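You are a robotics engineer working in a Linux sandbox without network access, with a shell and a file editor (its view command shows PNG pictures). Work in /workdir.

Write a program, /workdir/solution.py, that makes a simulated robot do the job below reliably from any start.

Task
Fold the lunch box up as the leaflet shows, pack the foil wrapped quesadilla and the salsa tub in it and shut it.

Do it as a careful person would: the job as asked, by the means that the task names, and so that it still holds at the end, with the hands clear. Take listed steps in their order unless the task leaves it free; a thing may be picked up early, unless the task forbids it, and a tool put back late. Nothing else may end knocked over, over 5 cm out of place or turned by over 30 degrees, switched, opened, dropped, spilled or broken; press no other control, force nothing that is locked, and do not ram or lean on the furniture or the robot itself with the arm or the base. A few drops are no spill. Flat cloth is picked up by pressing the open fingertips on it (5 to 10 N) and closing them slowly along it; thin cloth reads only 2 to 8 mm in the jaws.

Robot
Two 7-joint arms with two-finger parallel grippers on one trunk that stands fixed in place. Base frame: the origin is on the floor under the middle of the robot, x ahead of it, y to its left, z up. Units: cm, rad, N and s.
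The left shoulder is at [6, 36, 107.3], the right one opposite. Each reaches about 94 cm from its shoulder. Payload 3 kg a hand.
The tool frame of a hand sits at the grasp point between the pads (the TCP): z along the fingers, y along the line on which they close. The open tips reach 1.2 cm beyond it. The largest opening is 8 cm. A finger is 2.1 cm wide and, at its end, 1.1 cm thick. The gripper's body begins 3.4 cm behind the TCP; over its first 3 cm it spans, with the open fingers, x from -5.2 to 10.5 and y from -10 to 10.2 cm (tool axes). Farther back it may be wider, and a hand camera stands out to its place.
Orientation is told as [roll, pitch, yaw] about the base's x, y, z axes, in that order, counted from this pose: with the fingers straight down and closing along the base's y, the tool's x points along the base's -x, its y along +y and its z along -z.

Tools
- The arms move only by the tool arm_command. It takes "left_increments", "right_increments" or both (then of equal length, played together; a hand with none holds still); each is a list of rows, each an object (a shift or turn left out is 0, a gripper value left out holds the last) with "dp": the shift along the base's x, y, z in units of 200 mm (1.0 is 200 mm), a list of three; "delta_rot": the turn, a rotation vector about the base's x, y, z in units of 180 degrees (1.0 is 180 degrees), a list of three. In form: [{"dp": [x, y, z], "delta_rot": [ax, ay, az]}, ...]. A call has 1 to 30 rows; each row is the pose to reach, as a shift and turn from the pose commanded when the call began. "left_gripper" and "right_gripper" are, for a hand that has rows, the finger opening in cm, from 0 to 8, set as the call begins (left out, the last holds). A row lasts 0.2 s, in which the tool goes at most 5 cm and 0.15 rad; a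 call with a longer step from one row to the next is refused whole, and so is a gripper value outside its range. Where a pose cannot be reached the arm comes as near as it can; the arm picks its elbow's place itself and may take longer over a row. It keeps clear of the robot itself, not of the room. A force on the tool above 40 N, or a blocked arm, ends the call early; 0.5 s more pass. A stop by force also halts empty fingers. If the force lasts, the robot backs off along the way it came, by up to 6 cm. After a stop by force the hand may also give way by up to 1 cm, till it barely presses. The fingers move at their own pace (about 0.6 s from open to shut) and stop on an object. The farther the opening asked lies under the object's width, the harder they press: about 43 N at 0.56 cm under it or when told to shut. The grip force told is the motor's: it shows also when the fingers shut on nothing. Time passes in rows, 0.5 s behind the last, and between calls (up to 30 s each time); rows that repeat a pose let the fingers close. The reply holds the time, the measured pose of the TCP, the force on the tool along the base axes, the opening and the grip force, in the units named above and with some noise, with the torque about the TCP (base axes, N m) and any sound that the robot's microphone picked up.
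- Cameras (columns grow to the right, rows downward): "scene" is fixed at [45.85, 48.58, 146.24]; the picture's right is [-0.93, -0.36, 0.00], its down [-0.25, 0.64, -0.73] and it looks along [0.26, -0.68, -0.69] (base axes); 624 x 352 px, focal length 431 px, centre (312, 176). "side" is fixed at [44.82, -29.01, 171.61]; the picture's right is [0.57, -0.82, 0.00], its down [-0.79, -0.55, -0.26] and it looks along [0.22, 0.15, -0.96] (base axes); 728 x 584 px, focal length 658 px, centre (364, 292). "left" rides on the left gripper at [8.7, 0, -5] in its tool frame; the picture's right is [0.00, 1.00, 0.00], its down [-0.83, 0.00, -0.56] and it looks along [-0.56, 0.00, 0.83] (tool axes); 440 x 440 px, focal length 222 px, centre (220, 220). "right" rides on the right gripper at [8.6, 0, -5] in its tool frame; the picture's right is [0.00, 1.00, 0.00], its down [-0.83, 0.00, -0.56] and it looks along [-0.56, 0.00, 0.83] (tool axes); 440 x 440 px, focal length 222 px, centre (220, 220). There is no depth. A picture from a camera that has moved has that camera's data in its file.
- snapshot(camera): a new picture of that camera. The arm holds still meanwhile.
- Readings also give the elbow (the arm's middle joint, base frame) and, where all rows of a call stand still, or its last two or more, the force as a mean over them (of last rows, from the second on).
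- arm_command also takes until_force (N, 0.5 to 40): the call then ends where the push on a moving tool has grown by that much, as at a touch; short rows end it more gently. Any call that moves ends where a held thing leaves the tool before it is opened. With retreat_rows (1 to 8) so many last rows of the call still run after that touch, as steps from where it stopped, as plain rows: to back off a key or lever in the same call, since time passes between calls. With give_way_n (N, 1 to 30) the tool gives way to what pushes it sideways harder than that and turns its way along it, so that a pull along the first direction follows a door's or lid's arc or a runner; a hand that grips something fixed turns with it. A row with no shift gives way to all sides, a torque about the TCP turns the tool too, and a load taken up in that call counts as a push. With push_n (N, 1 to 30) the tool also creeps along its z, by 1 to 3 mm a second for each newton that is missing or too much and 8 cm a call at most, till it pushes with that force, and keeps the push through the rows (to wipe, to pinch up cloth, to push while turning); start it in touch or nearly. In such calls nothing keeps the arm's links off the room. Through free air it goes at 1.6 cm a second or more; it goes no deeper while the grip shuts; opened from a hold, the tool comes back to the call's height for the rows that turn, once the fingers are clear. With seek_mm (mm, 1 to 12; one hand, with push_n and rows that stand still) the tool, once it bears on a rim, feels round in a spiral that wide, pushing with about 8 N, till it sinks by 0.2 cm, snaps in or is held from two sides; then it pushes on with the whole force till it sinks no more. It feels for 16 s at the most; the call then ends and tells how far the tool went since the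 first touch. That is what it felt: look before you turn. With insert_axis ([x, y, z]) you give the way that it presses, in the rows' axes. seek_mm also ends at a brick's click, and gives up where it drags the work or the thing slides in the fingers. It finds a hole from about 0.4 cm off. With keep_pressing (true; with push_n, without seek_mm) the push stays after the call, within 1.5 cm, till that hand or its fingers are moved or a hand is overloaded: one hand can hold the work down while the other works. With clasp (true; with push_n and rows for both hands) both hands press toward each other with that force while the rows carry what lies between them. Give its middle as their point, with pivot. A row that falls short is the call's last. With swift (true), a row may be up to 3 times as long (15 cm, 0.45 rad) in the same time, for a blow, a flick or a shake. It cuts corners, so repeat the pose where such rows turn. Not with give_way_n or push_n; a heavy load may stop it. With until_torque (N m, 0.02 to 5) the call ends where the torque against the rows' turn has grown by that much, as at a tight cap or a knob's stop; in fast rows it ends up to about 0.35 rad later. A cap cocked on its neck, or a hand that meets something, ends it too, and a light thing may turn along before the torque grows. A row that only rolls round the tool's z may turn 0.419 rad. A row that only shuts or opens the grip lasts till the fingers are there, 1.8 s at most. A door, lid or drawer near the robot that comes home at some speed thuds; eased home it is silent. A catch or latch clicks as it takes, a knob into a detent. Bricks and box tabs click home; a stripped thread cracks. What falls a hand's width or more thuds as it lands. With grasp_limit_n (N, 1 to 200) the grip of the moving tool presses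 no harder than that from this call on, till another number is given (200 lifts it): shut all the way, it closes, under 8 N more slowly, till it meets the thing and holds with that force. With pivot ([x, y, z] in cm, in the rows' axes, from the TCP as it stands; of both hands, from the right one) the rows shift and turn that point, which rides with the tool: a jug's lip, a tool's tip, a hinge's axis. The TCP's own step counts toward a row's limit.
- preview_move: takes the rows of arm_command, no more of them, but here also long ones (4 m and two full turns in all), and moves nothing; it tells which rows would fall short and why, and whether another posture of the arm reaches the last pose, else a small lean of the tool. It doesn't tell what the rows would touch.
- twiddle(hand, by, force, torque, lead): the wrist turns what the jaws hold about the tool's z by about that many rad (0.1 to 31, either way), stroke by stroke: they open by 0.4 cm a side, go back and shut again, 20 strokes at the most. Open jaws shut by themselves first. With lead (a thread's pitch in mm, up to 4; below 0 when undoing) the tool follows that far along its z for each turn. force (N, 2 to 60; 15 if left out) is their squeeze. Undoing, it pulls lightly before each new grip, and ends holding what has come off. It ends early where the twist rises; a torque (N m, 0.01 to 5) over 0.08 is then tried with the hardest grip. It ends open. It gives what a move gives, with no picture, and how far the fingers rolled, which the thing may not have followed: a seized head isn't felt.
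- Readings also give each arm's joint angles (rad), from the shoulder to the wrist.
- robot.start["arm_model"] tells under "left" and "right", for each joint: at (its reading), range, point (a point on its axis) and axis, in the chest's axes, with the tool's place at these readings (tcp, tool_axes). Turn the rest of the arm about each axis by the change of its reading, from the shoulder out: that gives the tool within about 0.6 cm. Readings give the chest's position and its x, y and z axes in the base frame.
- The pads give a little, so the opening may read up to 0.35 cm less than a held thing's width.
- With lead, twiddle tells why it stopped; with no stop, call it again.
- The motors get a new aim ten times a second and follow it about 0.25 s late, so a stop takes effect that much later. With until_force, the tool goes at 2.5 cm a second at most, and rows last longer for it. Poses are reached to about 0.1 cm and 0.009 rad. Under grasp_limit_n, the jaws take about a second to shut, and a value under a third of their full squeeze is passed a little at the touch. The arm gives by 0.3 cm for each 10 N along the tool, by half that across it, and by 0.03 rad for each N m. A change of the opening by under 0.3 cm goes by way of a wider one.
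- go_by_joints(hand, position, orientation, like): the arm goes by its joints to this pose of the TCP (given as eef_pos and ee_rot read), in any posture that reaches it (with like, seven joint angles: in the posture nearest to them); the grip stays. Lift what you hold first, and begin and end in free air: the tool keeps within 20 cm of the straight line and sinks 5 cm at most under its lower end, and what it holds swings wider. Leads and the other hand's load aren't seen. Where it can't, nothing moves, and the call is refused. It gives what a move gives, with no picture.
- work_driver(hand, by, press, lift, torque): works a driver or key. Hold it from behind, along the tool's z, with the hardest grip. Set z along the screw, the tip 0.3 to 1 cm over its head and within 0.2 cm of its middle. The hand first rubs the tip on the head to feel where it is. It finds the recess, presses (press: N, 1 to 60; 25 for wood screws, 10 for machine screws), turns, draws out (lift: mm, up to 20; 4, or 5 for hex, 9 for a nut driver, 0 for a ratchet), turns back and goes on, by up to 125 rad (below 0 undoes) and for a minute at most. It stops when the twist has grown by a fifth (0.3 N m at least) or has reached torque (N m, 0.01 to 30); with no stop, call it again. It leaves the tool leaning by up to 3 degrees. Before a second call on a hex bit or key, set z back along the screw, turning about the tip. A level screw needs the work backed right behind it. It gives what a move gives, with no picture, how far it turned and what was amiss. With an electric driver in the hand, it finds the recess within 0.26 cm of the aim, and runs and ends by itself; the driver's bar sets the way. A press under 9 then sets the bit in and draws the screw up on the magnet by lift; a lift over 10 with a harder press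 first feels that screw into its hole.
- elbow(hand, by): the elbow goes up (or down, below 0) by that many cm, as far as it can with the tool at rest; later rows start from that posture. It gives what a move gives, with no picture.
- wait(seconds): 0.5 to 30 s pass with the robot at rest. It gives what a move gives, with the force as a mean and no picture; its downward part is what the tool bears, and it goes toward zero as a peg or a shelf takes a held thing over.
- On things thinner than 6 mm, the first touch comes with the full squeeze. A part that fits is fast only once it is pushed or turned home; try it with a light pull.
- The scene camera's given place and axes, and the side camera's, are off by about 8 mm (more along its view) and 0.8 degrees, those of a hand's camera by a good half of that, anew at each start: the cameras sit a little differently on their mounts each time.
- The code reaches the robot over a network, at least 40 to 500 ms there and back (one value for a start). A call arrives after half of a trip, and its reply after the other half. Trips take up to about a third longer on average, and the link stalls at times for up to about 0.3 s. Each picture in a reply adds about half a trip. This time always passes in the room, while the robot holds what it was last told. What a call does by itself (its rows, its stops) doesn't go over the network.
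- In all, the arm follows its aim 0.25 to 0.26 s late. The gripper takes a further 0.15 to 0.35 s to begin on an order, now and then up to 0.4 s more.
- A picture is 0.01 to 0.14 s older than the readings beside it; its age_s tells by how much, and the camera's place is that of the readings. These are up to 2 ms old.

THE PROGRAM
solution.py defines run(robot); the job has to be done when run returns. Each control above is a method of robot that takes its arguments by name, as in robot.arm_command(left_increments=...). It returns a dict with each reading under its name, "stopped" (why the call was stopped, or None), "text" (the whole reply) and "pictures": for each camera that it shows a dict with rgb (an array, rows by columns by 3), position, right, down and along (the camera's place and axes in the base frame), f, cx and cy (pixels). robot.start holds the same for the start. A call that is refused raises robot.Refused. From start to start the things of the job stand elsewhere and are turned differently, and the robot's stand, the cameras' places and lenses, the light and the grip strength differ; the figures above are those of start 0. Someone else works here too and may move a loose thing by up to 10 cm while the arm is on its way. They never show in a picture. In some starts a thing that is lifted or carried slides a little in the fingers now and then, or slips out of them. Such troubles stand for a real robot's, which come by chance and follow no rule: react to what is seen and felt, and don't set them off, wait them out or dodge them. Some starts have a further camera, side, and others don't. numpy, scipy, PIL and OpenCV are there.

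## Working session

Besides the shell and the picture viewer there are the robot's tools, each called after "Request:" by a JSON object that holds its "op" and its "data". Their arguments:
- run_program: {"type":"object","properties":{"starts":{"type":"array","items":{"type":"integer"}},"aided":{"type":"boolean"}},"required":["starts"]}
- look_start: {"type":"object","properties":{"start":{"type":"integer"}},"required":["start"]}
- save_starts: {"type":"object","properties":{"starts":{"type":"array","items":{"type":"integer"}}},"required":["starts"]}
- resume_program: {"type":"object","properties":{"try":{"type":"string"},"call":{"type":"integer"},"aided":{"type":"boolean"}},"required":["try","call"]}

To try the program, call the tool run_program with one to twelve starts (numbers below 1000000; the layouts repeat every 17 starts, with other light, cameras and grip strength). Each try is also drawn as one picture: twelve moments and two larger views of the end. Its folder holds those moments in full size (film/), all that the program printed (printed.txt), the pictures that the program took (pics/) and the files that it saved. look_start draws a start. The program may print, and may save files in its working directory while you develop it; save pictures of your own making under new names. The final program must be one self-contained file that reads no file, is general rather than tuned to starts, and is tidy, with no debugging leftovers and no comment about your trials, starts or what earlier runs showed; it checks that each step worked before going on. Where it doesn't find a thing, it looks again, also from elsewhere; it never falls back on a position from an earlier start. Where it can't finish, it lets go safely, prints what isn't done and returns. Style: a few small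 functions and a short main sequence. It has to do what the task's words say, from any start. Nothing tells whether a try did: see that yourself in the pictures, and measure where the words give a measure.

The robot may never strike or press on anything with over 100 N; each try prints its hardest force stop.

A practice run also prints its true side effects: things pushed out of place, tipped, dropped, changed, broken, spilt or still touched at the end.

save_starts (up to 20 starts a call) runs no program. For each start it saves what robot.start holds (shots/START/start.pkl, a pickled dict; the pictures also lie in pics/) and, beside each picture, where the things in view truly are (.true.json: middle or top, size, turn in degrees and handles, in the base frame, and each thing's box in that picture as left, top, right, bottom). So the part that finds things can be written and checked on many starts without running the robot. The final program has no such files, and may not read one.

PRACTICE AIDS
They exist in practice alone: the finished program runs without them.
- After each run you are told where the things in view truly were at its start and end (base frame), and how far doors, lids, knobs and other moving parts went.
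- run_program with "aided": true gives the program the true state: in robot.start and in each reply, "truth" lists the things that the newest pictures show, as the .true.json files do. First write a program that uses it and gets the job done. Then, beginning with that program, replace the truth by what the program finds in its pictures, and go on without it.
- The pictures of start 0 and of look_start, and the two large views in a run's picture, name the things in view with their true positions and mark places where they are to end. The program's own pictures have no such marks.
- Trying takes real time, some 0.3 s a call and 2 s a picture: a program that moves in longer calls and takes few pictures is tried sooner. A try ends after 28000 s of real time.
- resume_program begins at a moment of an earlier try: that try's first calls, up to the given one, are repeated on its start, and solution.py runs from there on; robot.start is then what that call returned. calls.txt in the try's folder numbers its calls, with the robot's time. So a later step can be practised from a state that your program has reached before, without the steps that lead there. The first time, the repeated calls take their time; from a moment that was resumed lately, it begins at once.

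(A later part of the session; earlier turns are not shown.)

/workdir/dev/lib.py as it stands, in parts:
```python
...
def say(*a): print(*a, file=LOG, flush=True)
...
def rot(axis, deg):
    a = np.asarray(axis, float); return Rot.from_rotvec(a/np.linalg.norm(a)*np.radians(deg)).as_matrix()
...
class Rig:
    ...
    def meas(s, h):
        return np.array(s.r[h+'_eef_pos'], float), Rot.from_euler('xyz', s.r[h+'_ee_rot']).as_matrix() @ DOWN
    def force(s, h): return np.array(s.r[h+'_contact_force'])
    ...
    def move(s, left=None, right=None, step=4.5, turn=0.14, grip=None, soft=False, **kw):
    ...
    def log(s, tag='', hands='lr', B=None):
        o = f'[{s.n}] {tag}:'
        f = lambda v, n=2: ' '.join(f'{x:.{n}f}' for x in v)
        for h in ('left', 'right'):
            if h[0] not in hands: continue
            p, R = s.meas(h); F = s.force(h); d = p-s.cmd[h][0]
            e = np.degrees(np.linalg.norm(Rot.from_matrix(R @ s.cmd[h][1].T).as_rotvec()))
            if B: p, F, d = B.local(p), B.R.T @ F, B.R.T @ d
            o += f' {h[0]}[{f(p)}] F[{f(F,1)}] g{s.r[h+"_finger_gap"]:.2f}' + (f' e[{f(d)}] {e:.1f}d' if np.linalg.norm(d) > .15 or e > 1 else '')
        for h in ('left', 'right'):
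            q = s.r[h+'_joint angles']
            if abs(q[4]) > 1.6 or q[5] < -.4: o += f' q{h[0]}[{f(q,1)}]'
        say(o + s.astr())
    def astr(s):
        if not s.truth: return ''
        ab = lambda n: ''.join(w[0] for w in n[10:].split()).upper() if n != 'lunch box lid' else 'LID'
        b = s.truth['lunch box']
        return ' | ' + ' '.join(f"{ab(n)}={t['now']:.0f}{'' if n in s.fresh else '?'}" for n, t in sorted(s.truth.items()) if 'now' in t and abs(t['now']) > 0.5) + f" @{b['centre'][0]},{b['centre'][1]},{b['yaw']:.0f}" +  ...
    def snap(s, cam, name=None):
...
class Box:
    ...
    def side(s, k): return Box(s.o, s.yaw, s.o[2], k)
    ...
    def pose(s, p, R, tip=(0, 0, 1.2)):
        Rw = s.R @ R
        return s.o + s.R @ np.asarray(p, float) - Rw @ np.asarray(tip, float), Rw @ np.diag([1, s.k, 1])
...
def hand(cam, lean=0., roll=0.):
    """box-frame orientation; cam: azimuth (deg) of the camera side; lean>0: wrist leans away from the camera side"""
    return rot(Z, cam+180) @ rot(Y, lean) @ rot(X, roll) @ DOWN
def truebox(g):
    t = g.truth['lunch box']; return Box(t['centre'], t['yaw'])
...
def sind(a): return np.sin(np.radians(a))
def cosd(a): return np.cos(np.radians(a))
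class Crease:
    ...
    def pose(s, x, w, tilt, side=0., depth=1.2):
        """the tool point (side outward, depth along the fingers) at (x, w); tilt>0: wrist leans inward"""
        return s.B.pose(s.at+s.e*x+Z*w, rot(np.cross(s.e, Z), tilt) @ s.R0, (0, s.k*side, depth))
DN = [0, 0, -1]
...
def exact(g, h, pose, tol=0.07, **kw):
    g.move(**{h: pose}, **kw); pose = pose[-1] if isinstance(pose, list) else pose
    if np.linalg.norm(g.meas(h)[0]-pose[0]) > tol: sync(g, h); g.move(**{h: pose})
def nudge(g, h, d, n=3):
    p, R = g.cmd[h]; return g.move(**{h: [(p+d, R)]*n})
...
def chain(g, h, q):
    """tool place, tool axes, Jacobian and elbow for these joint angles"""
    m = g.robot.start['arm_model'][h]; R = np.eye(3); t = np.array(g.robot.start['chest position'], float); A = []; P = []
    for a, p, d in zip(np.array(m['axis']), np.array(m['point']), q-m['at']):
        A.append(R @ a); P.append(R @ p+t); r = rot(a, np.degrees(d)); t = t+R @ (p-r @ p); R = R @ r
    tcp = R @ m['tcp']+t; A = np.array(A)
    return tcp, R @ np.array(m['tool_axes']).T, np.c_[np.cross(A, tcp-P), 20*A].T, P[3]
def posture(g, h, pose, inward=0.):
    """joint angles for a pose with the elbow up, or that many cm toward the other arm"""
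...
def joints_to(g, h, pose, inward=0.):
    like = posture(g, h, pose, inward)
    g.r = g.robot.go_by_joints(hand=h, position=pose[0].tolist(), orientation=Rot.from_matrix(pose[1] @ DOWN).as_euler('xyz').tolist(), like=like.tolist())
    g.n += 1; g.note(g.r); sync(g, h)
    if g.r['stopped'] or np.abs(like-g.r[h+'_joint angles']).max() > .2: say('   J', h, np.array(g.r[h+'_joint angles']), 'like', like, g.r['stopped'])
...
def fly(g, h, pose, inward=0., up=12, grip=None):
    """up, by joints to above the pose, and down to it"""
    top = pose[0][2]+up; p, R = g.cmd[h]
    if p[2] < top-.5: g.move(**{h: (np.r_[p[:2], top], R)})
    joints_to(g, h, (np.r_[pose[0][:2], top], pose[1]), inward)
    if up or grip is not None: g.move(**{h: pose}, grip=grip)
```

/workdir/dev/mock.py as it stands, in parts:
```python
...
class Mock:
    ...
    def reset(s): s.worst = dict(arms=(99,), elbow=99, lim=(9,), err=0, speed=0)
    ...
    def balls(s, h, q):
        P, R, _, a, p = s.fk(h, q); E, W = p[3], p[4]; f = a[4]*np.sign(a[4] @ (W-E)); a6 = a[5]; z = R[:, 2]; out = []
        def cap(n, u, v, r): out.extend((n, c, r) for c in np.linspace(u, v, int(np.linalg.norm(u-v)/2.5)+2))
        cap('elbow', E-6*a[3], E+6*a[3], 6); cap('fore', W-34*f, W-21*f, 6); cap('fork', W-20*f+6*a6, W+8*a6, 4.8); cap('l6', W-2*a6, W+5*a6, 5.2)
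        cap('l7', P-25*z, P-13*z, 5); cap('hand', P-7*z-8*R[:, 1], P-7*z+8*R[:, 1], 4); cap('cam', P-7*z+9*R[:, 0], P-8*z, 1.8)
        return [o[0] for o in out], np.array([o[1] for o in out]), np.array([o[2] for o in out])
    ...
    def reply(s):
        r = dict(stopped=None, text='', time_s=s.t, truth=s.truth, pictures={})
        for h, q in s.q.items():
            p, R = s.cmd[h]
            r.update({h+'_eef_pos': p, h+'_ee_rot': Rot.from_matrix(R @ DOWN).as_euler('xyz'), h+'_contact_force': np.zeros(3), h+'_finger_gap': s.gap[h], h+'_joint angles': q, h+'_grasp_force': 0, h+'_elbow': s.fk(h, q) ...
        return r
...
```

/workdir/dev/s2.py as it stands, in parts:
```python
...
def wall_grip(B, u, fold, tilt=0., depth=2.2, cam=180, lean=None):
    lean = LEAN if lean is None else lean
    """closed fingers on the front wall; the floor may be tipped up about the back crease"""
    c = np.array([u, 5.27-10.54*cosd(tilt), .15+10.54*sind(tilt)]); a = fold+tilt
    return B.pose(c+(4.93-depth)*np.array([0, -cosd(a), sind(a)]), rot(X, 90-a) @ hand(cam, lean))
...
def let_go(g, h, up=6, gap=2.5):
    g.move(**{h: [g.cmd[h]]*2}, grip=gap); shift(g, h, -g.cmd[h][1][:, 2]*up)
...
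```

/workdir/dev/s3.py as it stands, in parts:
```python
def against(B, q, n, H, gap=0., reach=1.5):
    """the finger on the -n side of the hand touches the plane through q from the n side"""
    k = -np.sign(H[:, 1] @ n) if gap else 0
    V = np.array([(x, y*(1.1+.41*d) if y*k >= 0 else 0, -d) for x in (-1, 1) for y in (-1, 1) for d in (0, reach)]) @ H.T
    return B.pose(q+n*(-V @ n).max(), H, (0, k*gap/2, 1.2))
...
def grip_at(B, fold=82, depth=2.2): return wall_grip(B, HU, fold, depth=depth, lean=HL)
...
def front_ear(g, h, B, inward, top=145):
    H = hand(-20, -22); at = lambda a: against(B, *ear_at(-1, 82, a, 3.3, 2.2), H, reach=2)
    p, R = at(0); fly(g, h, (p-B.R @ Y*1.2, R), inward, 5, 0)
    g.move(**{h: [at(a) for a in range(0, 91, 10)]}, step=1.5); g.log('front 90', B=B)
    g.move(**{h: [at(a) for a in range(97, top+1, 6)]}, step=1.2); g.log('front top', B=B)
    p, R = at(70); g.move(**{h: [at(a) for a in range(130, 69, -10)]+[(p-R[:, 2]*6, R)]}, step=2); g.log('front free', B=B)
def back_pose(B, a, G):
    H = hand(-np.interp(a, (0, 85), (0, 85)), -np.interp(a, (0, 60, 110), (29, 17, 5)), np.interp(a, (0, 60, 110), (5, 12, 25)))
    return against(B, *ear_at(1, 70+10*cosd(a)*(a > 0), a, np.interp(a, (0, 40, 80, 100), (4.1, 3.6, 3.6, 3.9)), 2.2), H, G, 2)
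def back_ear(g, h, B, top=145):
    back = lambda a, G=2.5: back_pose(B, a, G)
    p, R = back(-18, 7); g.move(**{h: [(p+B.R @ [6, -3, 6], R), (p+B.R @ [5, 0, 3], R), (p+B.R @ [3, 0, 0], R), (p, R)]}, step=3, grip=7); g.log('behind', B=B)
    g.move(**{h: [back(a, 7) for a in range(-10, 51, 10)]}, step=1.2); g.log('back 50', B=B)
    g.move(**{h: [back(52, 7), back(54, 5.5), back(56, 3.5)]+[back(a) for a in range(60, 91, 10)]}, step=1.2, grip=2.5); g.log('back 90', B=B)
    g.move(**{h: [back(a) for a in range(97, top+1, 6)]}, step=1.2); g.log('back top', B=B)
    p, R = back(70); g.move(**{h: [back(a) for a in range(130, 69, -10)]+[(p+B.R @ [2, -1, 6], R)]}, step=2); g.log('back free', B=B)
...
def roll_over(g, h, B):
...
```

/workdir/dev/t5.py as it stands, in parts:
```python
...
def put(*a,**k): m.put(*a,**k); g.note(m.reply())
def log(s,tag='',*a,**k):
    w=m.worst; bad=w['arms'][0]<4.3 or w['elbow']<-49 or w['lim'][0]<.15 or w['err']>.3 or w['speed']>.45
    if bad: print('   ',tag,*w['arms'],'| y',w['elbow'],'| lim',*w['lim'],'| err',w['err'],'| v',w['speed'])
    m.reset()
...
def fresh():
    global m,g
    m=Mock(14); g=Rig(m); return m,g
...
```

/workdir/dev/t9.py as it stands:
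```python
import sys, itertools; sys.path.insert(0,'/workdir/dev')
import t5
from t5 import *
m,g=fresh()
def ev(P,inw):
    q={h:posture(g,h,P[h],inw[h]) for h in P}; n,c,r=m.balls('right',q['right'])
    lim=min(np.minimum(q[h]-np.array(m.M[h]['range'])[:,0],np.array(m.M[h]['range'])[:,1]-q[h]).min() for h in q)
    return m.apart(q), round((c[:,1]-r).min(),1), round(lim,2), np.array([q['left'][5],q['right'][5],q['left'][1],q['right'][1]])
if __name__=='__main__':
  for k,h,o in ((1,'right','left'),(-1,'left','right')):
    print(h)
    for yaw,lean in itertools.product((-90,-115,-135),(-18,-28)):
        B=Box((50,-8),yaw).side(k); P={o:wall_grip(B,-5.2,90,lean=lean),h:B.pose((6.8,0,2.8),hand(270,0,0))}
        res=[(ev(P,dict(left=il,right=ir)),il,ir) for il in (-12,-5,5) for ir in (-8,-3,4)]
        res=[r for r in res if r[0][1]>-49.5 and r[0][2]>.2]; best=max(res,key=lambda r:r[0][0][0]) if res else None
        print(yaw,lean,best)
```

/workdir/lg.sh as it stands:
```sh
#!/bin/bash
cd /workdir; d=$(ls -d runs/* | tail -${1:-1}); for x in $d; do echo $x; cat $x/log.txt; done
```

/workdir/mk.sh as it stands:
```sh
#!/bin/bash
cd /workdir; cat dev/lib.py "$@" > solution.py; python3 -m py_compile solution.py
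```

```bash
cd /workdir && cat dev/t5.py && cat > dev/t10.py <<'E'
import sys, itertools; sys.path.insert(0,'/workdir/dev')
from t9 import *
for k,h,o in ((1,'right','left'),(-1,'left','right')):
  for y in (-10,-3):
    for lean in (60,72):
        B=Box((50,y),-90).side(k); P={h:B.pose((8.4,0,4.5),hand(180,lean)),o:B.side(-k).pose((7.6,0,2.),hand(270,0,6))}
        for inw in (-8,0,8,16):
            I={h:inw,o:-4}
            q=posture(g,h,P[h],inw); e=np.linalg.norm(chain(g,h,q)[0]-P[h][0]); n,c,r=m.balls(h,q)
            print(h,y,lean,inw,q,'err %.1f'%e,ev(P,I)[:3],'zmin %.1f'%((c[:,2]-r)[np.isin(n,('l6','fork','fore'))].min()-74))
print(np.array(m.M['right']['range']).T)
E
python3 dev/t10.py
```

```text
import sys; sys.path.insert(0,'/workdir/dev')
from mock import *
ns=load('lib.py','drag.py',*sys.argv[1:]); globals().update(ns)
def put(*a,**k): m.put(*a,**k); g.note(m.reply())
def log(s,tag='',*a,**k):
    w=m.worst; bad=w['arms'][0]<4.3 or w['elbow']<-49 or w['lim'][0]<.15 or w['err']>.3 or w['speed']>.45
    if bad: print('   ',tag,*w['arms'],'| y',w['elbow'],'| lim',*w['lim'],'| err',w['err'],'| v',w['speed'])
    m.reset()
Rig.log=log
def fresh():
    global m,g
    m=Mock(14); g=Rig(m); return m,g
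if __name__=='__main__':
  for edge in (25,33,41):
    print(edge); fresh(); c=(edge+7,-10); put(c,-90,back_wall=19)
    B=front_up(g); tip_floor(g,B); pin(g,'left',B,inward=-5); g.log('pin'); lid_over(g,B); unpin(g,'left'); T=Box((50,-10),-90); to_work(g,T); put((50,-10),-90)
    pin(g,'left',T); g.log('pin'); ears(g,'right',T,inward=6); unpin(g,'left'); pin(g,'right',T.side(-1),inward=0); g.log('pin'); ears(g,'left',T.side(-1))
right -10 60 -8 [-0.05  0.5   0.11  2.36  1.44  1.    0.34] err 0.0 ((np.float64(12.2), 'hand', 'l7'), np.float64(-48.1), np.float64(0.68)) zmin 16.9
right -10 60 0 [ 0.51  0.55 -0.45  2.35  1.6   1.25  0.33] err 0.0 ((np.float64(12.2), 'hand', 'l7'), np.float64(-46.1), np.float64(0.68)) zmin 16.9
right -10 60 8 [ 0.91  0.73 -0.84  2.36  1.75  1.51  0.35] err 0.0 ((np.float64(12.2), 'hand', 'l7'), np.float64(-46.1), np.float64(0.68)) zmin 16.8
right -10 60 16 [ 1.18  1.02 -1.09  2.38  1.95  1.81  0.42] err 0.0 ((np.float64(12.2), 'hand', 'l7'), np.float64(-46.1), np.float64(0.66)) zmin 16.5
right -10 72 -8 [ 0.05  0.6  -0.06  2.3   1.5   1.3   0.25] err 0.0 ((np.float64(13.5), 'hand', 'l7'), np.float64(-48.3), np.float64(0.74)) zmin 13.7
right -10 72 0 [ 0.52  0.69 -0.52  2.3   1.66  1.56  0.25] err 0.0 ((np.float64(13.5), 'hand', 'l7'), np.float64(-48.3), np.float64(0.74)) zmin 13.7
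right -10 72 8 [ 0.86  0.89 -0.86  2.31  1.84  1.83  0.29] err 0.0 ((np.float64(13.5), 'hand', 'l7'), np.float64(-48.3), np.float64(0.72)) zmin 13.5
right -10 72 16 [ 1.12  1.21 -1.08  2.34  2.11  2.14  0.41] err 0.0 ((np.float64(10.3), 'l7', 'fore'), np.float64(-48.3), np.float64(0.52)) zmin 13.0
right -3 60 -8 [0.08 0.52 0.16 2.32 1.58 0.93 0.35] err 0.0 ((np.float64(12.2), 'hand', 'l7'), np.float64(-44.8), np.float64(0.71)) zmin 16.8
right -3 60 0 [ 0.63  0.55 -0.4   2.33  1.72  1.18  0.37] err 0.0 ((np.float64(12.2), 'hand', 'l7'), np.float64(-39.1), np.float64(0.71)) zmin 16.7
right -3 60 8 [ 1.04  0.72 -0.8   2.34  1.87  1.43  0.42] err 0.0 ((np.float64(12.2), 'hand', 'l7'), np.float64(-39.1), np.float64(0.7)) zmin 16.5
right -3 60 16 [ 1.31  0.99 -1.06  2.36  2.06  1.71  0.51] err 0.0 ((np.float64(12.2), 'hand', 'l7'), np.float64(-39.1), np.float64(0.67)) zmin 16.0
right -3 72 -8 [ 0.17  0.61 -0.01  2.29  1.64  1.24  0.26] err 0.0 ((np.float64(13.5), 'hand', 'l7'), np.float64(-43.9), np.float64(0.75)) zmin 13.7
right -3 72 0 [ 0.64  0.68 -0.48  2.3   1.8   1.49  0.29] err 0.0 ((np.float64(13.5), 'hand', 'l7'), np.float64(-41.3), np.float64(0.74)) zmin 13.5
right -3 72 8 [ 0.99  0.86 -0.82  2.31  1.98  1.74  0.36] err 0.0 ((np.float64(13.5), 'hand', 'l7'), np.float64(-41.3), np.float64(0.72)) zmin 13.2
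right -3 72 16 [ 1.25  1.15 -1.04  2.35  2.23  2.02  0.5 ] err 0.0 ((np.float64(13.5), 'hand', 'l7'), np.float64(-41.3), np.float64(0.58)) zmin 12.5
left -10 60 -8 [0.29 0.6  0.23 2.17 1.78 0.79 0.4 ] err 0.0 ((np.float64(12.2), 'l7', 'hand'), np.float64(-43.5), np.float64(0.57)) zmin 15.0
left -10 60 0 [ 0.79  0.61 -0.28  2.18  1.91  1.03  0.46] err 0.0 ((np.float64(12.2), 'l7', 'hand'), np.float64(-43.5), np.float64(0.57)) zmin 14.4
left -10 60 8 [ 1.2   0.75 -0.71  2.21  2.06  1.27  0.56] err 0.0 ((np.float64(12.2), 'l7', 'hand'), np.float64(-43.5), np.float64(0.57)) zmin 13.5
left -10 60 16 [ 1.5   1.   -1.    2.24  2.24  1.52  0.69] err 0.0 ((np.float64(12.2), 'l7', 'hand'), np.float64(-43.5), np.float64(0.57)) zmin 12.1
left -10 72 -8 [0.35 0.66 0.09 2.16 1.87 1.09 0.3 ] err 0.0 ((np.float64(13.5), 'l7', 'hand'), np.float64(-43.5), np.float64(0.57)) zmin 12.2
left -10 72 0 [ 0.81  0.7  -0.37  2.18  2.02  1.33  0.38] err 0.0 ((np.float64(13.5), 'l7', 'hand'), np.float64(-43.5), np.float64(0.57)) zmin 11.4
left -10 72 8 [ 1.17  0.85 -0.73  2.21  2.19  1.56  0.49] err 0.0 ((np.float64(13.5), 'l7', 'hand'), np.float64(-43.5), np.float64(0.57)) zmin 10.3
left -10 72 16 [ 1.45  1.11 -0.98  2.24  2.43  1.79  0.66] err 0.0 ((np.float64(13.5), 'l7', 'hand'), np.float64(-43.5), np.float64(0.43)) zmin 8.4
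left -3 60 -8 [0.18 0.55 0.19 2.27 1.68 0.87 0.37] err 0.0 ((np.float64(12.2), 'l7', 'hand'), np.float64(-40.1), np.float64(0.67)) zmin 15.3
left -3 60 0 [ 0.71  0.57 -0.34  2.28  1.82  1.12  0.41] err 0.0 ((np.float64(12.2), 'l7', 'hand'), np.float64(-40.1), np.float64(0.67)) zmin 14.9
left -3 60 8 [ 1.12  0.72 -0.76  2.29  1.97  1.36  0.48] err 0.0 ((np.float64(12.2), 'l7', 'hand'), np.float64(-40.1), np.float64(0.67)) zmin 14.2
left -3 60 16 [ 1.41  0.98 -1.03  2.32  2.15  1.62  0.6 ] err 0.0 ((np.float64(12.2), 'l7', 'hand'), np.float64(-40.1), np.float64(0.67)) zmin 13.1
left -3 72 -8 [0.26 0.62 0.03 2.25 1.75 1.17 0.28] err 0.0 ((np.float64(13.5), 'l7', 'hand'), np.float64(-40.1), np.float64(0.67)) zmin 12.4
left -3 72 0 [ 0.72  0.68 -0.43  2.26  1.91  1.42  0.33] err 0.0 ((np.float64(13.5), 'l7', 'hand'), np.float64(-40.1), np.float64(0.67)) zmin 11.9
left -3 72 8 [ 1.08  0.85 -0.78  2.28  2.08  1.66  0.42] err 0.0 ((np.float64(13.5), 'l7', 'hand'), np.float64(-40.1), np.float64(0.67)) zmin 11.0
left -3 72 16 [ 1.36  1.12 -1.01  2.32  2.33  1.92  0.58] err 0.0 ((np.float64(10.2), 'fore', 'fork'), np.float64(-40.1), np.float64(0.54)) zmin 9.3
[[-2.86 -1.73 -2.86  0.1  -2.86 -0.58 -3.65]
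 [ 2.86  1.73  2.86  3.04  2.86  3.12  2.08]]
```

```bash
cd /workdir && cat > dev/s4.py <<'E'
def flap_edge(B, a, over, H, v=-3., out=0.):
    k = (-np.sign(H[0, 0]), 0, 1.2) if abs(H[0, 0]) > .5 else (0, -np.sign(H[0, 1])*(1.1+.41*max(over, 0)), 1.2)
    return B.pose(np.array([8.33+10.75*cosd(a)+out, v, .15+10.75*sind(a)])+over*H[:, 2], H, k)
def flap_free(g, h, B):
    H0 = hand(0, -28)
    g.move(**{h: [flap_edge(B, a, 2, H0) for a in (75, 80, 85, 90)]}, step=1.5); g.log('flap 90', B=B)
    g.move(**{h: [flap_edge(B, a, 2, H0) for a in range(80, 39, -10)]+[flap_edge(B, 38, 2, H0, out=2), flap_edge(B, 38, -5, H0, out=2)]}, step=2); g.log('flap free', B=B)
def presser(B, u, v, z): return B.pose((u, v, z), hand(180, 70), (-1.05, 0, 1.2))
def press_ears(g, h, B, inward=0):
    fly(g, h, presser(B, 11, .5, 9), inward, 6, 4.4); exact(g, h, presser(B, 8.3, .5, 5.4), step=2); g.log('above', B=B)
    for gap, u, v, z in ((4.4, 8.3, .5, 4.7), (3.2, 8.1, .35, 4.4), (2, 7.9, .2, 4.1), (.8, 7.6, .1, 3.8), (0, 7.3, 0, 3.3)):
        g.move(**{h: [g.cmd[h], presser(B, u, v, z)]}, grip=gap, step=.2); g.log(f'gap {gap}', B=B)
    for i in range(3):
        e = 14-g.force(h)[2]
        if abs(e) < 3: break
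        nudge(g, h, -Z*np.clip(e/35, -.3, .3))
    g.log('pressed', B=B)
def raise_flap(g, h, B, inward):
    H = hand(270, 0, 20); v = -1.5
    fly(g, h, flap_edge(B, 42, 2, H, v, 2.5), inward, 5, 0)
    g.move(**{h: [flap_edge(B, a, 2, H, v) for a in range(42, 89, 5)]}, step=1.5); g.log('raised', B=B)
E
cat > dev/e15.py <<'E'
def run(robot):
    g = Rig(robot)
    try:
        g.log('start'); B = truebox(g); M = B.side(-1)
        flap_free(g, 'left', M); let_go(g, 'right'); g.log('let go', B=B); B = truebox(g); M = B.side(-1)
        press_ears(g, 'right', B); B = truebox(g); M = B.side(-1)
        raise_flap(g, 'left', M, -6); roll_over(g, 'left', M)
    except Halt: say([l for l in g.r['text'].split('\n') if 'lean' in l])
E
cat > dev/t11.py <<'E'
import sys; sys.path.insert(0,'/workdir/dev')
from t5 import *
m,g=fresh(); put((50,-10),-90); B=truebox(g); M=B.side(-1)
joints_to(g,'right',grip_at(M,78),-1); joints_to(g,'left',flap_edge(M,70,2,hand(0,-28)),-10); m.reset(); m.start={**m.start,**m.reply()}; run(m)
E
python3 dev/t11.py s2.py s3.py s4.py e15.py; ./mk.sh dev/drag.py dev/s2.py dev/s3.py dev/s4.py dev/e15.py
```

```text
    above 26.0 l6 fork | y -50.3 | lim 0.27 r 4 | err 0 | v 0.23
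```

Request:
{"op": "resume_program", "data": {"try": "058_start14", "call": 109, "aided": true}}

```text
start 14: the program ran to its end; ended at 258 s after 24 calls; force stops 1, the hardest at 46 N; side effects: lunch right front ear is still touched; lunch left inner is still touched; picture: runs/059_start14/film.png
truly, at the start (base frame, cm): lunch box middle [46.8, -7.0, 74.1], turned -74.0 degrees; foil wrapped quesadilla middle [40.9, -37.6, 74.8], turned -6.0 degrees; lunch box inside top [47.2, -6.9, 74.3], turned -74.0 degrees; salsa tub middle [51.3, -33.1, 75.0], turned -116.0 degrees; lunch box left wall top middle [43.0, 6.3, 74.1], turned to 0.0 degrees (shut 90.0, open 0.0); lunch box left outer wall middle [43.8, 3.5, 74.1], turned to -0.0 degrees (shut 90.0, open 0.0); lunch box left inner wall middle [42.2, 9.0, 74.1], turned to 0.0 degrees (shut 90.0, open 0.0); lunch box left front ear middle [36.6, 0.8, 74.1], turned to -0.0 degrees (shut 90.0, open 0.0); lunch box right inner wall middle [51.4, -22.9, 74.1], turned to 0.0 degrees (shut 90.0, open 0.0); lunch box left back ear middle [51.3, 5.0, 74.1], turned to 0.0 degrees (shut 90.0, open 0.0); lunch box right wall top middle [50.7, -20.2, 74.1], turned to 0.0 degrees (shut 90.0, open 0.0); lunch box right front ear middle [42.3, -19.0, 74.1], turned to -0.0 degrees (shut 90.0, open 0.0); lunch box front wall middle [39.4, -9.1, 74.1], turned to 0.0 degrees (shut 90.0, open 0.0); green lid middle [41.8, 21.2, 75.2], turned 90.0 degrees; lunch box right outer wall middle [49.9, -17.4, 74.1], turned to -0.0 degrees (shut 90.0, open 0.0); lunch box back wall middle [54.3, -4.8, 74.1], turned to -0.0 degrees (shut 90.0, open 0.0)
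truly, at the end (base frame, cm): lunch box middle [50.4, -9.9, 74.1], turned -85.0 degrees; foil wrapped quesadilla middle [40.9, -37.6, 74.8], turned -6.0 degrees; lunch box inside top [50.8, -9.9, 74.3], turned -85.0 degrees; salsa tub middle [51.3, -33.1, 75.0], turned -116.0 degrees; lunch box left wall top middle [49.8, -3.3, 79.2], turned to 49.0 degrees (shut 90.0, open 0.0); lunch box left inner wall middle [50.0, -6.1, 79.5], turned to 22.5 degrees (shut 90.0, open 0.0); lunch box left outer wall middle [49.7, -2.3, 76.6], turned to 105.4 degrees (shut 90.0, open 0.0); lunch box right front ear middle [46.3, -18.1, 77.4], turned to 93.3 degrees (shut 90.0, open 0.0); lunch box right outer wall middle [51.3, -20.8, 74.2], turned to 0.2 degrees (shut 90.0, open 0.0); lunch box right back ear middle [55.5, -18.2, 77.3], turned to 72.0 degrees (shut 90.0, open 0.0); lunch box left back ear middle [54.7, -3.1, 77.0], turned to 135.9 degrees (shut 90.0, open 0.0); lunch box left front ear middle [44.8, -3.6, 77.2], turned to 123.1 degrees (shut 90.0, open 0.0); lunch box right wall top middle [51.5, -23.6, 74.2], turned to 1.1 degrees (shut 90.0, open 0.0); lunch box right inner wall middle [51.8, -26.5, 74.3], turned to 0.9 degrees (shut 90.0, open 0.0); lunch box left lid wing middle [59.5, -0.1, 83.3], turned to -0.2 degrees (shut 90.0, open 0.0); lunch box front wall middle [43.7, -10.5, 76.2], turned to 55.7 degrees (shut 90.0, open 0.0)
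truly, parts that move: lunch box left wall top turns from 90 (shut) to 0 (open) degrees: 0 at the start, -0.2 to 49 on the way, 49 at the end; lunch box left outer wall turns from 90 (shut) to 0 (open) degrees: -0 at the start, -0.1 to 106 on the way, 105.4 at the end; lunch box left inner wall turns from 90 (shut) to 0 (open) degrees: 0 at the start, 0 to 25.6 on the way, 22.5 at the end; lunch box left front ear turns from 90 (shut) to 0 (open) degrees: -0 at the start, -0 to 147.2 on the way, 123.1 at the end; lunch box right inner wall turns from 90 (shut) to 0 (open) degrees: 0 at the start, 0 to 0.9 on the way, 0.9 at the end; lunch box left back ear turns from 90 (shut) to 0 (open) degrees: 0 at the start, -1 to 146 on the way, 135.9 at the end; lunch box right wall top turns from 90 (shut) to 0 (open) degrees: 0 at the start, 0 to 1.2 on the way, 1.1 at the end; lunch box right front ear turns from 90 (shut) to 0 (open) degrees: -0 at the start, -0 to 155 on the way, 93.3 at the end
```

```bash
cd /workdir && ./lg.sh | sed -e 's/ RLW=1?//; s/ TF=1?//'
```

```text
runs/059_start14
[0] start: l[46.95 2.47 83.09] F[0.2 0.6 -1.4] g0.00 r[43.90 -15.79 77.89] F[1.1 -0.7 0.5] g0.26 qr[0.2 0.4 0.3 2.5 2.0 0.3 -3.1] | FW=78 LBE=79 LFE=83 LIW=6 LOW=69 LWT=7 RBE=72 RFE=79 RIW=1 ROW=1 RWT=1 @50.0,-9.9,-90
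[1] flap 90: l[8.72 -2.95 9.81] F[2.3 0.0 0.4] g0.00 e[-0.12 0.05 0.09] 0.4d r[-5.88 -6.10 3.88] F[-0.8 0.4 0.6] g0.26 qr[0.2 0.4 0.3 2.5 2.0 0.2 -3.1] | FW=78 LBE=91 LFE=90 LIW=8 LOW=91 LWT=9 RBE=72 RFE=79 RIW=1 ROW=1 RWT=1 @50.0,-9.9,-90
[2] flap free: l[22.52 -3.04 11.89] F[1.1 -0.1 -0.1] g0.00 r[-5.86 -6.09 3.89] F[-0.2 0.2 0.5] g0.26 qr[0.2 0.4 0.3 2.5 2.0 0.2 -3.1] | BW=64 FW=78 LBE=91? LFE=75 LIW=1 LOW=91? LWT=1 RBE=72 RFE=79 RIW=1 ROW=1 RWT=1 @50.0,-9.9,-90
[4] let go: l[-22.47 -3.00 11.87] F[0.5 -0.0 0.9] g0.00 e[0.12 0.00 0.10] 0.5d r[8.30 -7.38 9.05] F[-0.2 0.2 -0.6] g2.46 e[-0.32 -0.15 -0.06] 0.1d qr[0.2 0.1 0.3 2.7 1.8 0.3 -2.8] | BW=64? FW=59 LBE=91? LFE=75 LIW=1 LOW=42 LWT=1 RBE=72 RFE=79 RIW=1 ROW=1 RWT=1 @50.2,-10.0,-89
[9] above: l[-22.63 -2.88 11.91] F[-0.2 0.0 0.3] g0.00 e[0.11 -0.07 0.14] 0.5d r[9.01 0.53 6.84] F[0.4 0.3 0.8] g4.37 qr[0.5 0.6 -0.5 2.3 1.6 1.5 0.3] | BW=65 FW=59 LBE=74? LFE=75? LIW=1 LOW=42? LWT=1 RBE=72 RFE=79 RIW=1 ROW=1 RWT=1 @50.2,-9.9,-88
[10] gap 4.4: l[-22.63 -2.89 11.92] F[-0.6 0.1 0.1] g0.00 e[0.11 -0.08 0.15] 0.5d r[9.01 0.69 6.35] F[2.3 -1.4 6.8] g4.33 e[-0.06 0.19 0.25] 0.2d qr[0.5 0.6 -0.5 2.3 1.6 1.5 0.3] | BW=65 FW=60 LBE=74? LFE=75? LIW=1 LOW=42? LWT=1 RBE=73 RFE=78 RIW=1 ROW=1 RWT=1 @50.2,-9.8,-88
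[11] gap 3.2: l[-22.63 -2.89 11.91] F[-0.5 -0.4 0.3] g0.00 e[0.11 -0.08 0.14] 0.5d r[8.75 0.52 5.96] F[2.0 0.1 6.4] g3.22 e[-0.12 0.17 0.16] 0.2d qr[0.5 0.6 -0.5 2.3 1.6 1.5 0.3] | BW=74 FW=59 LBE=74? LFE=75? LIW=1 LOW=42? LWT=1 RBE=74 RFE=79 RIW=1 ROW=1 RWT=1 @50.3,-9.7,-87
[12] gap 2: l[-22.63 -2.88 11.91] F[0.0 0.2 -0.1] g0.00 e[0.11 -0.07 0.14] 0.5d r[8.52 0.20 5.53] F[0.4 -0.2 0.4] g2.00 qr[0.5 0.7 -0.5 2.3 1.6 1.5 0.3] | BW=78 FW=59 LBE=74? LFE=75? LIW=1 LOW=42? LWT=1 RBE=73 RFE=79 RIW=1 ROW=1 RWT=1 @50.2,-9.6,-87
[13] gap 0.8: l[-22.63 -2.88 11.91] F[0.1 0.7 -0.1] g0.00 e[0.11 -0.07 0.14] 0.5d r[8.19 0.19 5.19] F[-0.4 -0.5 -0.2] g0.78 e[-0.17 0.09 -0.01] 0.1d qr[0.5 0.7 -0.5 2.3 1.7 1.5 0.3] | BW=73 FW=58 LBE=74? LFE=75? LIW=1 LOW=42? LWT=1 RBE=74 RFE=79 RIW=1 ROW=1 RWT=1 @50.2,-9.4,-86
[14] gap 0: l[-22.63 -2.88 11.91] F[-1.1 0.2 -0.3] g0.00 e[0.11 -0.07 0.14] 0.5d r[7.89 0.07 4.79] F[0.0 0.0 -0.2] g0.00 e[-0.18 0.07 0.09] 0.1d qr[0.5 0.7 -0.5 2.3 1.7 1.5 0.3] | BW=72 FW=58 LBE=74? LFE=75? LIW=1 LOW=42? LWT=1 RBE=73 RFE=80 RIW=1 ROW=1 RWT=1 @50.3,-9.2,-86
[17] pressed: l[-22.63 -2.88 11.91] F[0.1 -0.7 -0.2] g0.00 e[0.11 -0.07 0.14] 0.5d r[7.92 0.11 3.77] F[0.8 0.5 0.2] g0.00 e[-0.15 0.11 -0.03] 0.1d qr[0.5 0.7 -0.5 2.3 1.7 1.5 0.3] | BW=72 FW=57 LBE=74? LFE=75? LIW=1 LOW=42? LWT=1 RBE=72 RFE=82 RIW=1 RWT=1 @50.3,-9.0,-86
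[20] raised: l[10.43 -1.56 9.46] F[0.3 -0.3 -0.4] g0.00 r[-8.92 -0.48 3.77] F[-1.0 0.3 0.7] g0.00 e[0.13 0.11 -0.03] 0.1d qr[0.5 0.7 -0.5 2.3 1.7 1.5 0.3] | BW=72? FW=55 LBE=86 LFE=84 LIW=4 LOW=82 LWT=4 RBE=77 RFE=89 RIW=1 ROW=1 RWT=1 @50.4,-9.4,-85 tilt1
[21] b 50: l[5.94 -1.66 9.41] F[2.2 -2.4 0.1] g0.00 e[-0.02 -0.16 -0.13] 0.2d r[-8.98 -0.46 3.77] F[-1.7 0.9 0.3] g0.00 e[0.07 0.13 -0.03] 0.4d qr[0.5 0.7 -0.5 2.3 1.7 1.5 0.3] | BW=69 FW=53 LBE=114 LFE=103 LIW=10 LOW=98 LWT=12 RBE=75 RFE=100 RIW=1 ROW=2 RWT=1 @50.4,-10.3,-83 tilt1
[22] b 85: l[7.92 0.16 6.91] F[-0.6 -0.7 7.2] g5.57 e[-0.16 0.16 0.25] 0.5d r[-8.92 -0.50 3.75] F[-0.3 0.2 -1.7] g0.00 e[0.13 0.09 -0.05] 0.3d qr[0.5 0.7 -0.5 2.3 1.7 1.5 0.3] | BW=69? FW=53 LBE=114 LFE=109 LIW=17 LOW=98 LWT=49 RBE=72 RFE=100 RIW=1 RWT=1 @50.5,-10.4,-84
[23] b 105: l[7.35 0.21 6.44] F[-3.8 -1.7 21.6] g5.63 e[-0.51 0.21 1.13] 1.7d r[-8.92 -0.48 3.74] F[-1.1 2.2 -2.7] g0.00 e[0.13 0.11 -0.06] 0.3d qr[0.5 0.7 -0.5 2.3 1.7 1.5 0.3] | BW=69? FW=55 LBE=138 LFE=117 LIW=26 LOW=104 LWT=46 RBE=72 RFE=100 RIW=1 RWT=1 @50.5,-10.3,-84
   STOP stopped in row 7 (left hand): the force on the tool passed its limit at 46 N (the readings are from after the stop); the commanded pose is now the measured one
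[24] HALT: l[50.19 -2.59 80.43] F[-0.4 0.0 5.2] g3.72 r[50.47 -18.00 77.74] F[-1.2 -2.7 1.2] g0.00 qr[0.5 0.7 -0.5 2.3 1.7 1.5 0.3] | BW=69? FW=56 LBE=138 LFE=123 LIW=22 LOW=106 LWT=49 RBE=72 RFE=93 RIW=1 RWT=1 @50.4,-9.9,-85
[]
```

```bash
cd /workdir && python3 - <<'E'
s=open('dev/s4.py').read()
a=s.index('def press_ears'); b=s.index('def raise_flap')
s=s[:a]+'''def press_ears(g, h, B, inward=0):
    fly(g, h, presser(B, 9.5, 0, 9), inward, 6, 7); exact(g, h, presser(B, 8.1, 0, 5.6), step=2); g.log('above', B=B)
    for gap in (7, 5.8, 4.6, 3.4, 2.3, 1.3):
        p, R = presser(B, 8.1, 0, 0); p[2] = g.cmd[h][0][2]
        g.move(**{h: [(p, R)]*6}, grip=gap, push_n=6, insert_axis=DN); g.log(f'gap {gap}', B=B)
    g.move(**{h: [g.cmd[h]]*5}, push_n=14, insert_axis=DN, keep_pressing=True); g.log('pressed', B=B)
'''+s[b:]
open('dev/s4.py','w').write(s)
s=open('dev/lib.py').read()
s=s.replace("""if 'now' in t and abs(t['now']) > 0.5)""","""if 'now' in t and abs(t['now']) > 1.5)""")
s=s.replace("if abs(q[4]) > 1.6 or q[5] < -.4:","if abs(q[4]) > 2.4 or q[5] < -.4:")
s=s.replace("""            p, R = s.meas(h); F = s.force(h); d = p-s.cmd[h][0]
""","""            p, R = s.meas(h); F = s.force(h); d = p-s.cmd[h][0]
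            if not hasattr(s, 'last'): s.last = {}
            if h in s.last and np.linalg.norm(p-s.last[h]) < .05 and np.linalg.norm(F) < 2: continue
            s.last[h] = p
""")
open('dev/lib.py','w').write(s)
E
./mk.sh dev/drag.py dev/s2.py dev/s3.py dev/s4.py dev/e15.py
```

```text
(no output)
```

Request:
{"op": "resume_program", "data": {"try": "058_start14", "call": 109, "aided": true}}

```text
start 14: the program ran to its end; ended at 260 s after 24 calls; force stops 0; side effects: lunch right front ear is still touched; lunch right back ear is still touched; lunch right inner is still touched; picture: runs/060_start14/film.png
truly, at the start (base frame, cm): lunch box middle [46.8, -7.0, 74.1], turned -74.0 degrees; foil wrapped quesadilla middle [40.9, -37.6, 74.8], turned -6.0 degrees; lunch box inside top [47.2, -6.9, 74.3], turned -74.0 degrees; salsa tub middle [51.3, -33.1, 75.0], turned -116.0 degrees; lunch box left wall top middle [43.0, 6.3, 74.1], turned to 0.0 degrees (shut 90.0, open 0.0); lunch box left outer wall middle [43.8, 3.5, 74.1], turned to -0.0 degrees (shut 90.0, open 0.0); lunch box left inner wall middle [42.2, 9.0, 74.1], turned to 0.0 degrees (shut 90.0, open 0.0); lunch box left front ear middle [36.6, 0.8, 74.1], turned to -0.0 degrees (shut 90.0, open 0.0); lunch box right inner wall middle [51.4, -22.9, 74.1], turned to 0.0 degrees (shut 90.0, open 0.0); lunch box left back ear middle [51.3, 5.0, 74.1], turned to 0.0 degrees (shut 90.0, open 0.0); lunch box right wall top middle [50.7, -20.2, 74.1], turned to 0.0 degrees (shut 90.0, open 0.0); lunch box right front ear middle [42.3, -19.0, 74.1], turned to -0.0 degrees (shut 90.0, open 0.0); lunch box front wall middle [39.4, -9.1, 74.1], turned to 0.0 degrees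 (shut 90.0, open 0.0); green lid middle [41.8, 21.2, 75.2], turned 90.0 degrees; lunch box right outer wall middle [49.9, -17.4, 74.1], turned to -0.0 degrees (shut 90.0, open 0.0); lunch box back wall middle [54.3, -4.8, 74.1], turned to -0.0 degrees (shut 90.0, open 0.0)
truly, at the end (base frame, cm): lunch box middle [50.3, -8.5, 74.1], turned -90.0 degrees; foil wrapped quesadilla middle [40.9, -37.6, 74.8], turned -6.0 degrees; lunch box inside top [50.7, -8.5, 74.3], turned -90.0 degrees; salsa tub middle [51.3, -33.1, 75.0], turned -116.0 degrees; lunch box left inner wall middle [50.3, -2.1, 77.3], turned to 79.1 degrees (shut 90.0, open 0.0); lunch box left outer wall middle [50.3, -0.2, 76.7], turned to 90.1 degrees (shut 90.0, open 0.0); lunch box left wall top middle [50.3, -0.6, 79.4], turned to 70.9 degrees (shut 90.0, open 0.0); lunch box left front ear middle [46.9, -0.7, 76.9], turned to 92.7 degrees (shut 90.0, open 0.0); lunch box right outer wall middle [50.4, -19.5, 74.1], turned to 0.0 degrees (shut 90.0, open 0.0); lunch box right back ear middle [54.1, -17.9, 76.8], turned to 51.5 degrees (shut 90.0, open 0.0); lunch box right front ear middle [46.5, -17.9, 76.8], turned to 53.2 degrees (shut 90.0, open 0.0); lunch box left back ear middle [53.6, -0.5, 76.8], turned to 89.6 degrees (shut 90.0, open 0.0); lunch box right wall top middle [50.4, -22.3, 74.2], turned to -0.1 degrees (shut 90.0, open 0.0); lunch box right inner wall middle [50.4, -25.2, 74.1], turned to 0.1 degrees (shut 90.0, open 0.0); lunch box front wall middle [44.7, -8.6, 76.6], turned to 80.8 degrees (shut 90.0, open 0.0); lunch box right lid wing middle [56.8, -17.6, 84.4], turned to 0.1 degrees (shut 90.0, open 0.0)
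truly, parts that move: lunch box left wall top turns from 90 (shut) to 0 (open) degrees: 0 at the start, 0 to 75.7 on the way, 70.9 at the end; lunch box left outer wall turns from 90 (shut) to 0 (open) degrees: -0 at the start, -0 to 91.3 on the way, 90.1 at the end; lunch box left inner wall turns from 90 (shut) to 0 (open) degrees: 0 at the start, 0 to 79.1 on the way, 79.1 at the end; lunch box left front ear turns from 90 (shut) to 0 (open) degrees: -0 at the start, -0 to 98.8 on the way, 92.7 at the end; lunch box right inner wall turns from 90 (shut) to 0 (open) degrees: 0 at the start, 0 to 0.9 on the way, 0.1 at the end; lunch box left back ear turns from 90 (shut) to 0 (open) degrees: 0 at the start, 0 to 99.2 on the way, 89.6 at the end; lunch box right wall top turns from 90 (shut) to 0 (open) degrees: 0 at the start, -0.1 to 1.2 on the way, -0.1 at the end; lunch box right front ear turns from 90 (shut) to 0 (open) degrees: -0 at the start, -0 to 79.6 on the way, 53.2 at the end
```

```bash
cd /workdir && ./lg.sh
```

```text
runs/060_start14
[0] start: l[46.95 2.47 83.09] F[0.2 0.6 -1.4] g0.00 r[43.90 -15.79 77.89] F[1.1 -0.7 0.5] g0.26 | FW=78 LBE=79 LFE=83 LIW=6 LOW=69 LWT=7 RBE=72 RFE=79 @50.0,-9.9,-90
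[1] flap 90: l[8.73 -2.89 9.79] F[0.8 0.6 0.4] g0.00 e[-0.11 0.11 0.07] 0.1d | FW=78 LBE=91 LFE=90 LIW=8 LOW=91 LWT=9 RBE=72 RFE=79 @50.0,-9.9,-90
[2] flap free: l[22.52 -3.11 11.93] F[0.5 0.1 0.1] g0.00 e[-0.07 -0.11 0.16] 0.3d | BW=64 FW=78 LBE=91? LFE=75 LOW=91? RBE=72 RFE=79 @50.0,-9.9,-90
[4] let go: l[-22.49 -3.06 11.90] F[0.5 0.1 0.9] g0.00 e[0.10 -0.06 0.13] 0.4d r[8.30 -7.42 9.04] F[-0.2 0.3 -0.6] g2.47 e[-0.32 -0.19 -0.07] 0.1d | BW=64? FW=59 LBE=91? LFE=75 LOW=42 RBE=72 RFE=79 @50.2,-10.0,-89
[9] above: r[8.80 0.02 7.06] F[0.3 0.2 0.8] g7.01 | BW=65 FW=59 LBE=74? LFE=75? LOW=42? RBE=72 RFE=79 @50.2,-9.9,-88
[10] gap 7: r[8.89 0.06 6.56] F[-0.4 0.6 4.5] g7.00 | BW=64 FW=60 LBE=74? LFE=75? LOW=42? RBE=72 RFE=78 @50.3,-9.9,-88
[11] gap 5.8: r[8.78 -0.01 6.44] F[0.3 1.2 5.2] g5.80 | BW=64 FW=65 LBE=74? LFE=75? LOW=42? RBE=72 RFE=80 @50.3,-9.9,-88
[12] gap 4.6: r[8.97 -0.02 6.25] F[0.7 1.4 5.7] g4.58 | BW=64 FW=70 LBE=74? LFE=75? LOW=42? RBE=72 RFE=76 @50.4,-9.9,-88
[13] gap 3.4: r[8.84 -0.01 6.08] F[0.7 1.7 4.9] g3.37 | BW=64 FW=73 LBE=74? LFE=75? LOW=42? RBE=72 RFE=77 @50.4,-9.9,-88
[14] gap 2.3: r[8.87 0.04 5.91] F[0.0 0.2 3.4] g2.25 | BW=64 FW=71 LBE=74? LFE=75? LOW=42? RBE=72 RFE=76 @50.4,-9.9,-87
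[15] gap 1.3: r[8.78 -0.05 5.49] F[0.3 0.4 2.9] g1.32 | BW=64 FW=76 LBE=74? LFE=75? LOW=42? RBE=72 RFE=74 @50.0,-9.7,-88
[16] pressed: r[8.94 -0.02 5.04] F[3.7 -2.2 11.2] g1.28 | BW=66 FW=83 LBE=74? LFE=75? LOW=42? RBE=70 RFE=71 @49.7,-9.6,-88
[19] raised: l[10.43 -1.66 9.59] F[0.3 -0.6 1.9] g0.00 e[0.01 -0.16 0.11] 0.4d r[-9.47 0.30 4.88] F[-3.3 0.7 14.1] g1.21 e[-0.11 -0.01 -0.16] 0.1d | BW=68? FW=84? LBE=85 LFE=88 LIW=7 LOW=80 LWT=12 RBE=68 RFE=69 @49.7,-9.6,-88
[20] b 50: l[6.09 -1.61 9.58] F[2.1 -1.6 0.7] g0.00 e[0.13 -0.11 0.04] 0.5d r[-9.49 0.30 4.84] F[-4.7 -1.3 13.4] g1.22 e[-0.13 -0.01 -0.20] 0.1d | BW=68? FW=84 LBE=96 LFE=99 LIW=13 LOW=91 LWT=36 RBE=69 RFE=69 ROW=3 @49.8,-9.6,-89 tilt3
[21] b 85: l[8.05 -0.15 6.60] F[1.8 1.4 1.7] g5.46 e[-0.03 -0.15 -0.06] 0.3d r[-9.37 0.25 4.18] F[-4.0 -2.7 13.3] g1.26 e[-0.02 -0.06 -0.86] 0.2d | BW=68? FW=93 LBE=99 LFE=90 LIW=19 LOW=90 LWT=70 RBE=54 RFE=48 @50.2,-8.4,-91
[22] b 105: l[7.82 -0.11 5.47] F[1.5 -0.2 1.6] g5.46 e[-0.04 -0.11 0.16] 0.3d r[-9.52 0.23 3.87] F[-5.8 -1.0 10.0] g1.27 e[-0.17 -0.09 -1.17] 0.2d | BW=68? FW=92 LBE=94 LFE=90 LIW=35 LOW=90 LWT=71 RBE=51 RFE=45 @50.2,-8.3,-91
[23] b 135: l[7.56 0.11 4.29] F[15.7 0.7 13.9] g3.93 e[0.60 0.11 0.49] 0.9d r[-9.77 0.35 3.56] F[-10.0 1.1 10.5] g1.18 e[-0.41 0.04 -1.48] 0.7d | BW=84 FW=82 LBE=93 LFE=92 LIW=50 LOW=91 LWT=76 RBE=50 RFE=53 @50.4,-8.6,-90
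   STOP stopped in row 3 (left hand): the held thing left the tool; the commanded pose is now the measured one
[24] HALT: l[49.51 -1.28 77.79] F[-1.0 4.1 1.6] g2.55 r[50.41 -19.23 77.59] F[1.2 -8.2 10.9] g1.22 | BW=84? FW=81 LBE=90 LFE=93 LIW=79 LOW=90 LWT=71 RBE=52 RFE=53 @50.3,-8.6,-90
[]
```

```bash
cd /workdir
cat > dev/s4.py <<'E'
H0 = hand(0, -28)
def flap_edge(B, a, over, v=-3., out=0.):
    return B.pose(np.array([8.33+10.75*cosd(a)+out, v, .15+10.75*sind(a)])+over*H0[:, 2], H0, (-np.sign(H0[0, 0]), 0, 1.2))
def flap_lift(g, h, o, B, inward, grip0):
    def grip(f):
        p, R = grip0; return p+Z*3.5*f, B.R @ rot(-Y, 8*f) @ B.R.T @ R
    g.move(**{o: [grip(0), grip(1)]}, step=1); g.log('lifted', B=B)
    edge = lambda u, z, over: B.pose(np.array([u, -3, z])+over*H0[:, 2], H0, (-np.sign(H0[0, 0]), 0, 1.2))
    fly(g, h, edge(21, 6.3, -2), inward, 3, 0); g.move(**{h: [edge(21, 6.3, 3.5), edge(19.7, 6.3, 3.5)]}, step=2)
    F = np.linspace(0, 1, 8)
    g.move(**{h: [edge(19.5-2.9*f**1.5, 6.3+.8*f, 3.3) for f in F], o: [grip(1-f) for f in F]}, step=.7); g.log('level', B=B)
    g.move(**{h: [flap_edge(B, a, np.interp(a, (40, 70), (3.3, 2))) for a in range(45, 71, 5)]}, step=1.5); g.log('flap 70', B=B)
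def flap_free(g, h, B):
    g.move(**{h: [flap_edge(B, a, 2.5) for a in range(60, 29, -10)]+[flap_edge(B, 28, 2.5, out=2), flap_edge(B, 28, -5, out=2)]}, step=2); g.log('flap free', B=B)
def flap_again(g, h, B, inward):
    fly(g, h, flap_edge(B, 28, -2, out=2.5), inward, 4, 0)
    g.move(**{h: [flap_edge(B, 28, 2.8, out=2.5)]+[flap_edge(B, a, np.interp(a, (40, 70), (2.8, 2))) for a in range(30, 71, 5)]}, step=1.5); g.log('flap 70', B=B)
def flap_stand(g, h, B):
    out = lambda a: (np.array([8.33+9*cosd(a)+.15*sind(a), -1.5, .15+9*sind(a)-.15*cosd(a)]), np.array([sind(a), 0, -cosd(a)]))
    H = lambda f: hand(-90*f, -28*(1-f), 20*f); F = np.linspace(0, 1, 13)
    g.move(**{h: [against(B, *out(72+16*f), H(f)) for f in F]}); g.log('flap 88', B=B)
def presser(B, u, v, z): return B.pose((u, v, z), hand(180, 70), (-1.05, 0, 1.2))
def press_ears(g, h, B, inward=0):
    fly(g, h, presser(B, 9.5, 2.3, 9), inward, 4, 1); exact(g, h, presser(B, 8.1, 2.3, 5.4), step=2); g.log('above', B=B)
    g.move(**{h: [g.cmd[h]]*5}, push_n=4, insert_axis=DN); g.log('touch', B=B)
    z = g.cmd[h][0][2]-presser(B, 8.1, 0, 0)[0][2]
    g.move(**{h: [presser(B, 8.1-.3*f, 2.3*(1-f), z-.5*f-.7*f*f) for f in np.linspace(0, 1, 21)[1:]]}, push_n=5, insert_axis=DN); g.log('arc', B=B)
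    g.move(**{h: [g.cmd[h]]*5}, push_n=16, insert_axis=DN, keep_pressing=True); g.log('pressed', B=B)
def hand_to(g, h, o, P, inward):
    fly(g, h, P(-1), inward, 3, 2.5); exact(g, h, P(2.2), step=2); g.move(**{h: [P(2.2)]*2}, grip=0); g.log('both')
    let_go(g, o)
E
cat > dev/e16.py <<'E'
def run(robot):
    g = Rig(robot)
    try:
        g.log('start'); B = truebox(g); M = B.side(-1)
        flap_lift(g, 'right', 'left', B, 2, grip_at(B, 78)); flap_free(g, 'right', B); g.move(left=grip_at(B, 82))
        B = truebox(g); M = B.side(-1); W = lambda a, d=2.2: wall_grip(M, -3.5, a, depth=d, lean=-12)
        hand_to(g, 'right', 'left', lambda d: W(82, d), -1)
        front_ear(g, 'left', M, -10); back_ear(g, 'left', M); g.move(right=W(90), turn=.05); g.log('ears done', B=M)
        press_ears(g, 'left', M, -4); let_go(g, 'right'); g.log('let go', B=B); B = truebox(g)
        flap_again(g, 'right', B, 2); flap_stand(g, 'right', B); roll_over(g, 'right', B)
    except Halt: say([l for l in g.r['text'].split('\n') if 'lean' in l])
E
cat > dev/t11.py <<'E'
import sys; sys.path.insert(0,'/workdir/dev')
from t5 import *
m,g=fresh(); put((50,-10),-90); B=truebox(g); M=B.side(-1)
joints_to(g,'left',grip_at(B,82),-7); p,R=back_pose(B,70,2.5); joints_to(g,'right',(p+B.R@[2,-1,6],R),2); m.reset(); m.start={**m.start,**m.reply()}; run(m)
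E
python3 dev/t11.py s2.py s3.py s4.py e16.py; ./mk.sh dev/drag.py dev/s2.py dev/s3.py dev/s4.py dev/e16.py
```

```text
    lifted 13.5 l7 hand | y -42.1 | lim 0.03 l 6 | err 0 | v 0.42
    level 14.8 l7 hand | y -50.1 | lim 0.03 l 6 | err 0 | v 0.16
    flap free 19.9 l7 hand | y -50.4 | lim 0.18 l 6 | err 0 | v 0.09
    both 6.9 l7 fork | y -50.4 | lim 0.33 r 4 | err 0 | v 0.33
    flap 70 15.1 cam l7 | y -49.4 | lim 0.4 r 4 | err 0 | v 0.2
```

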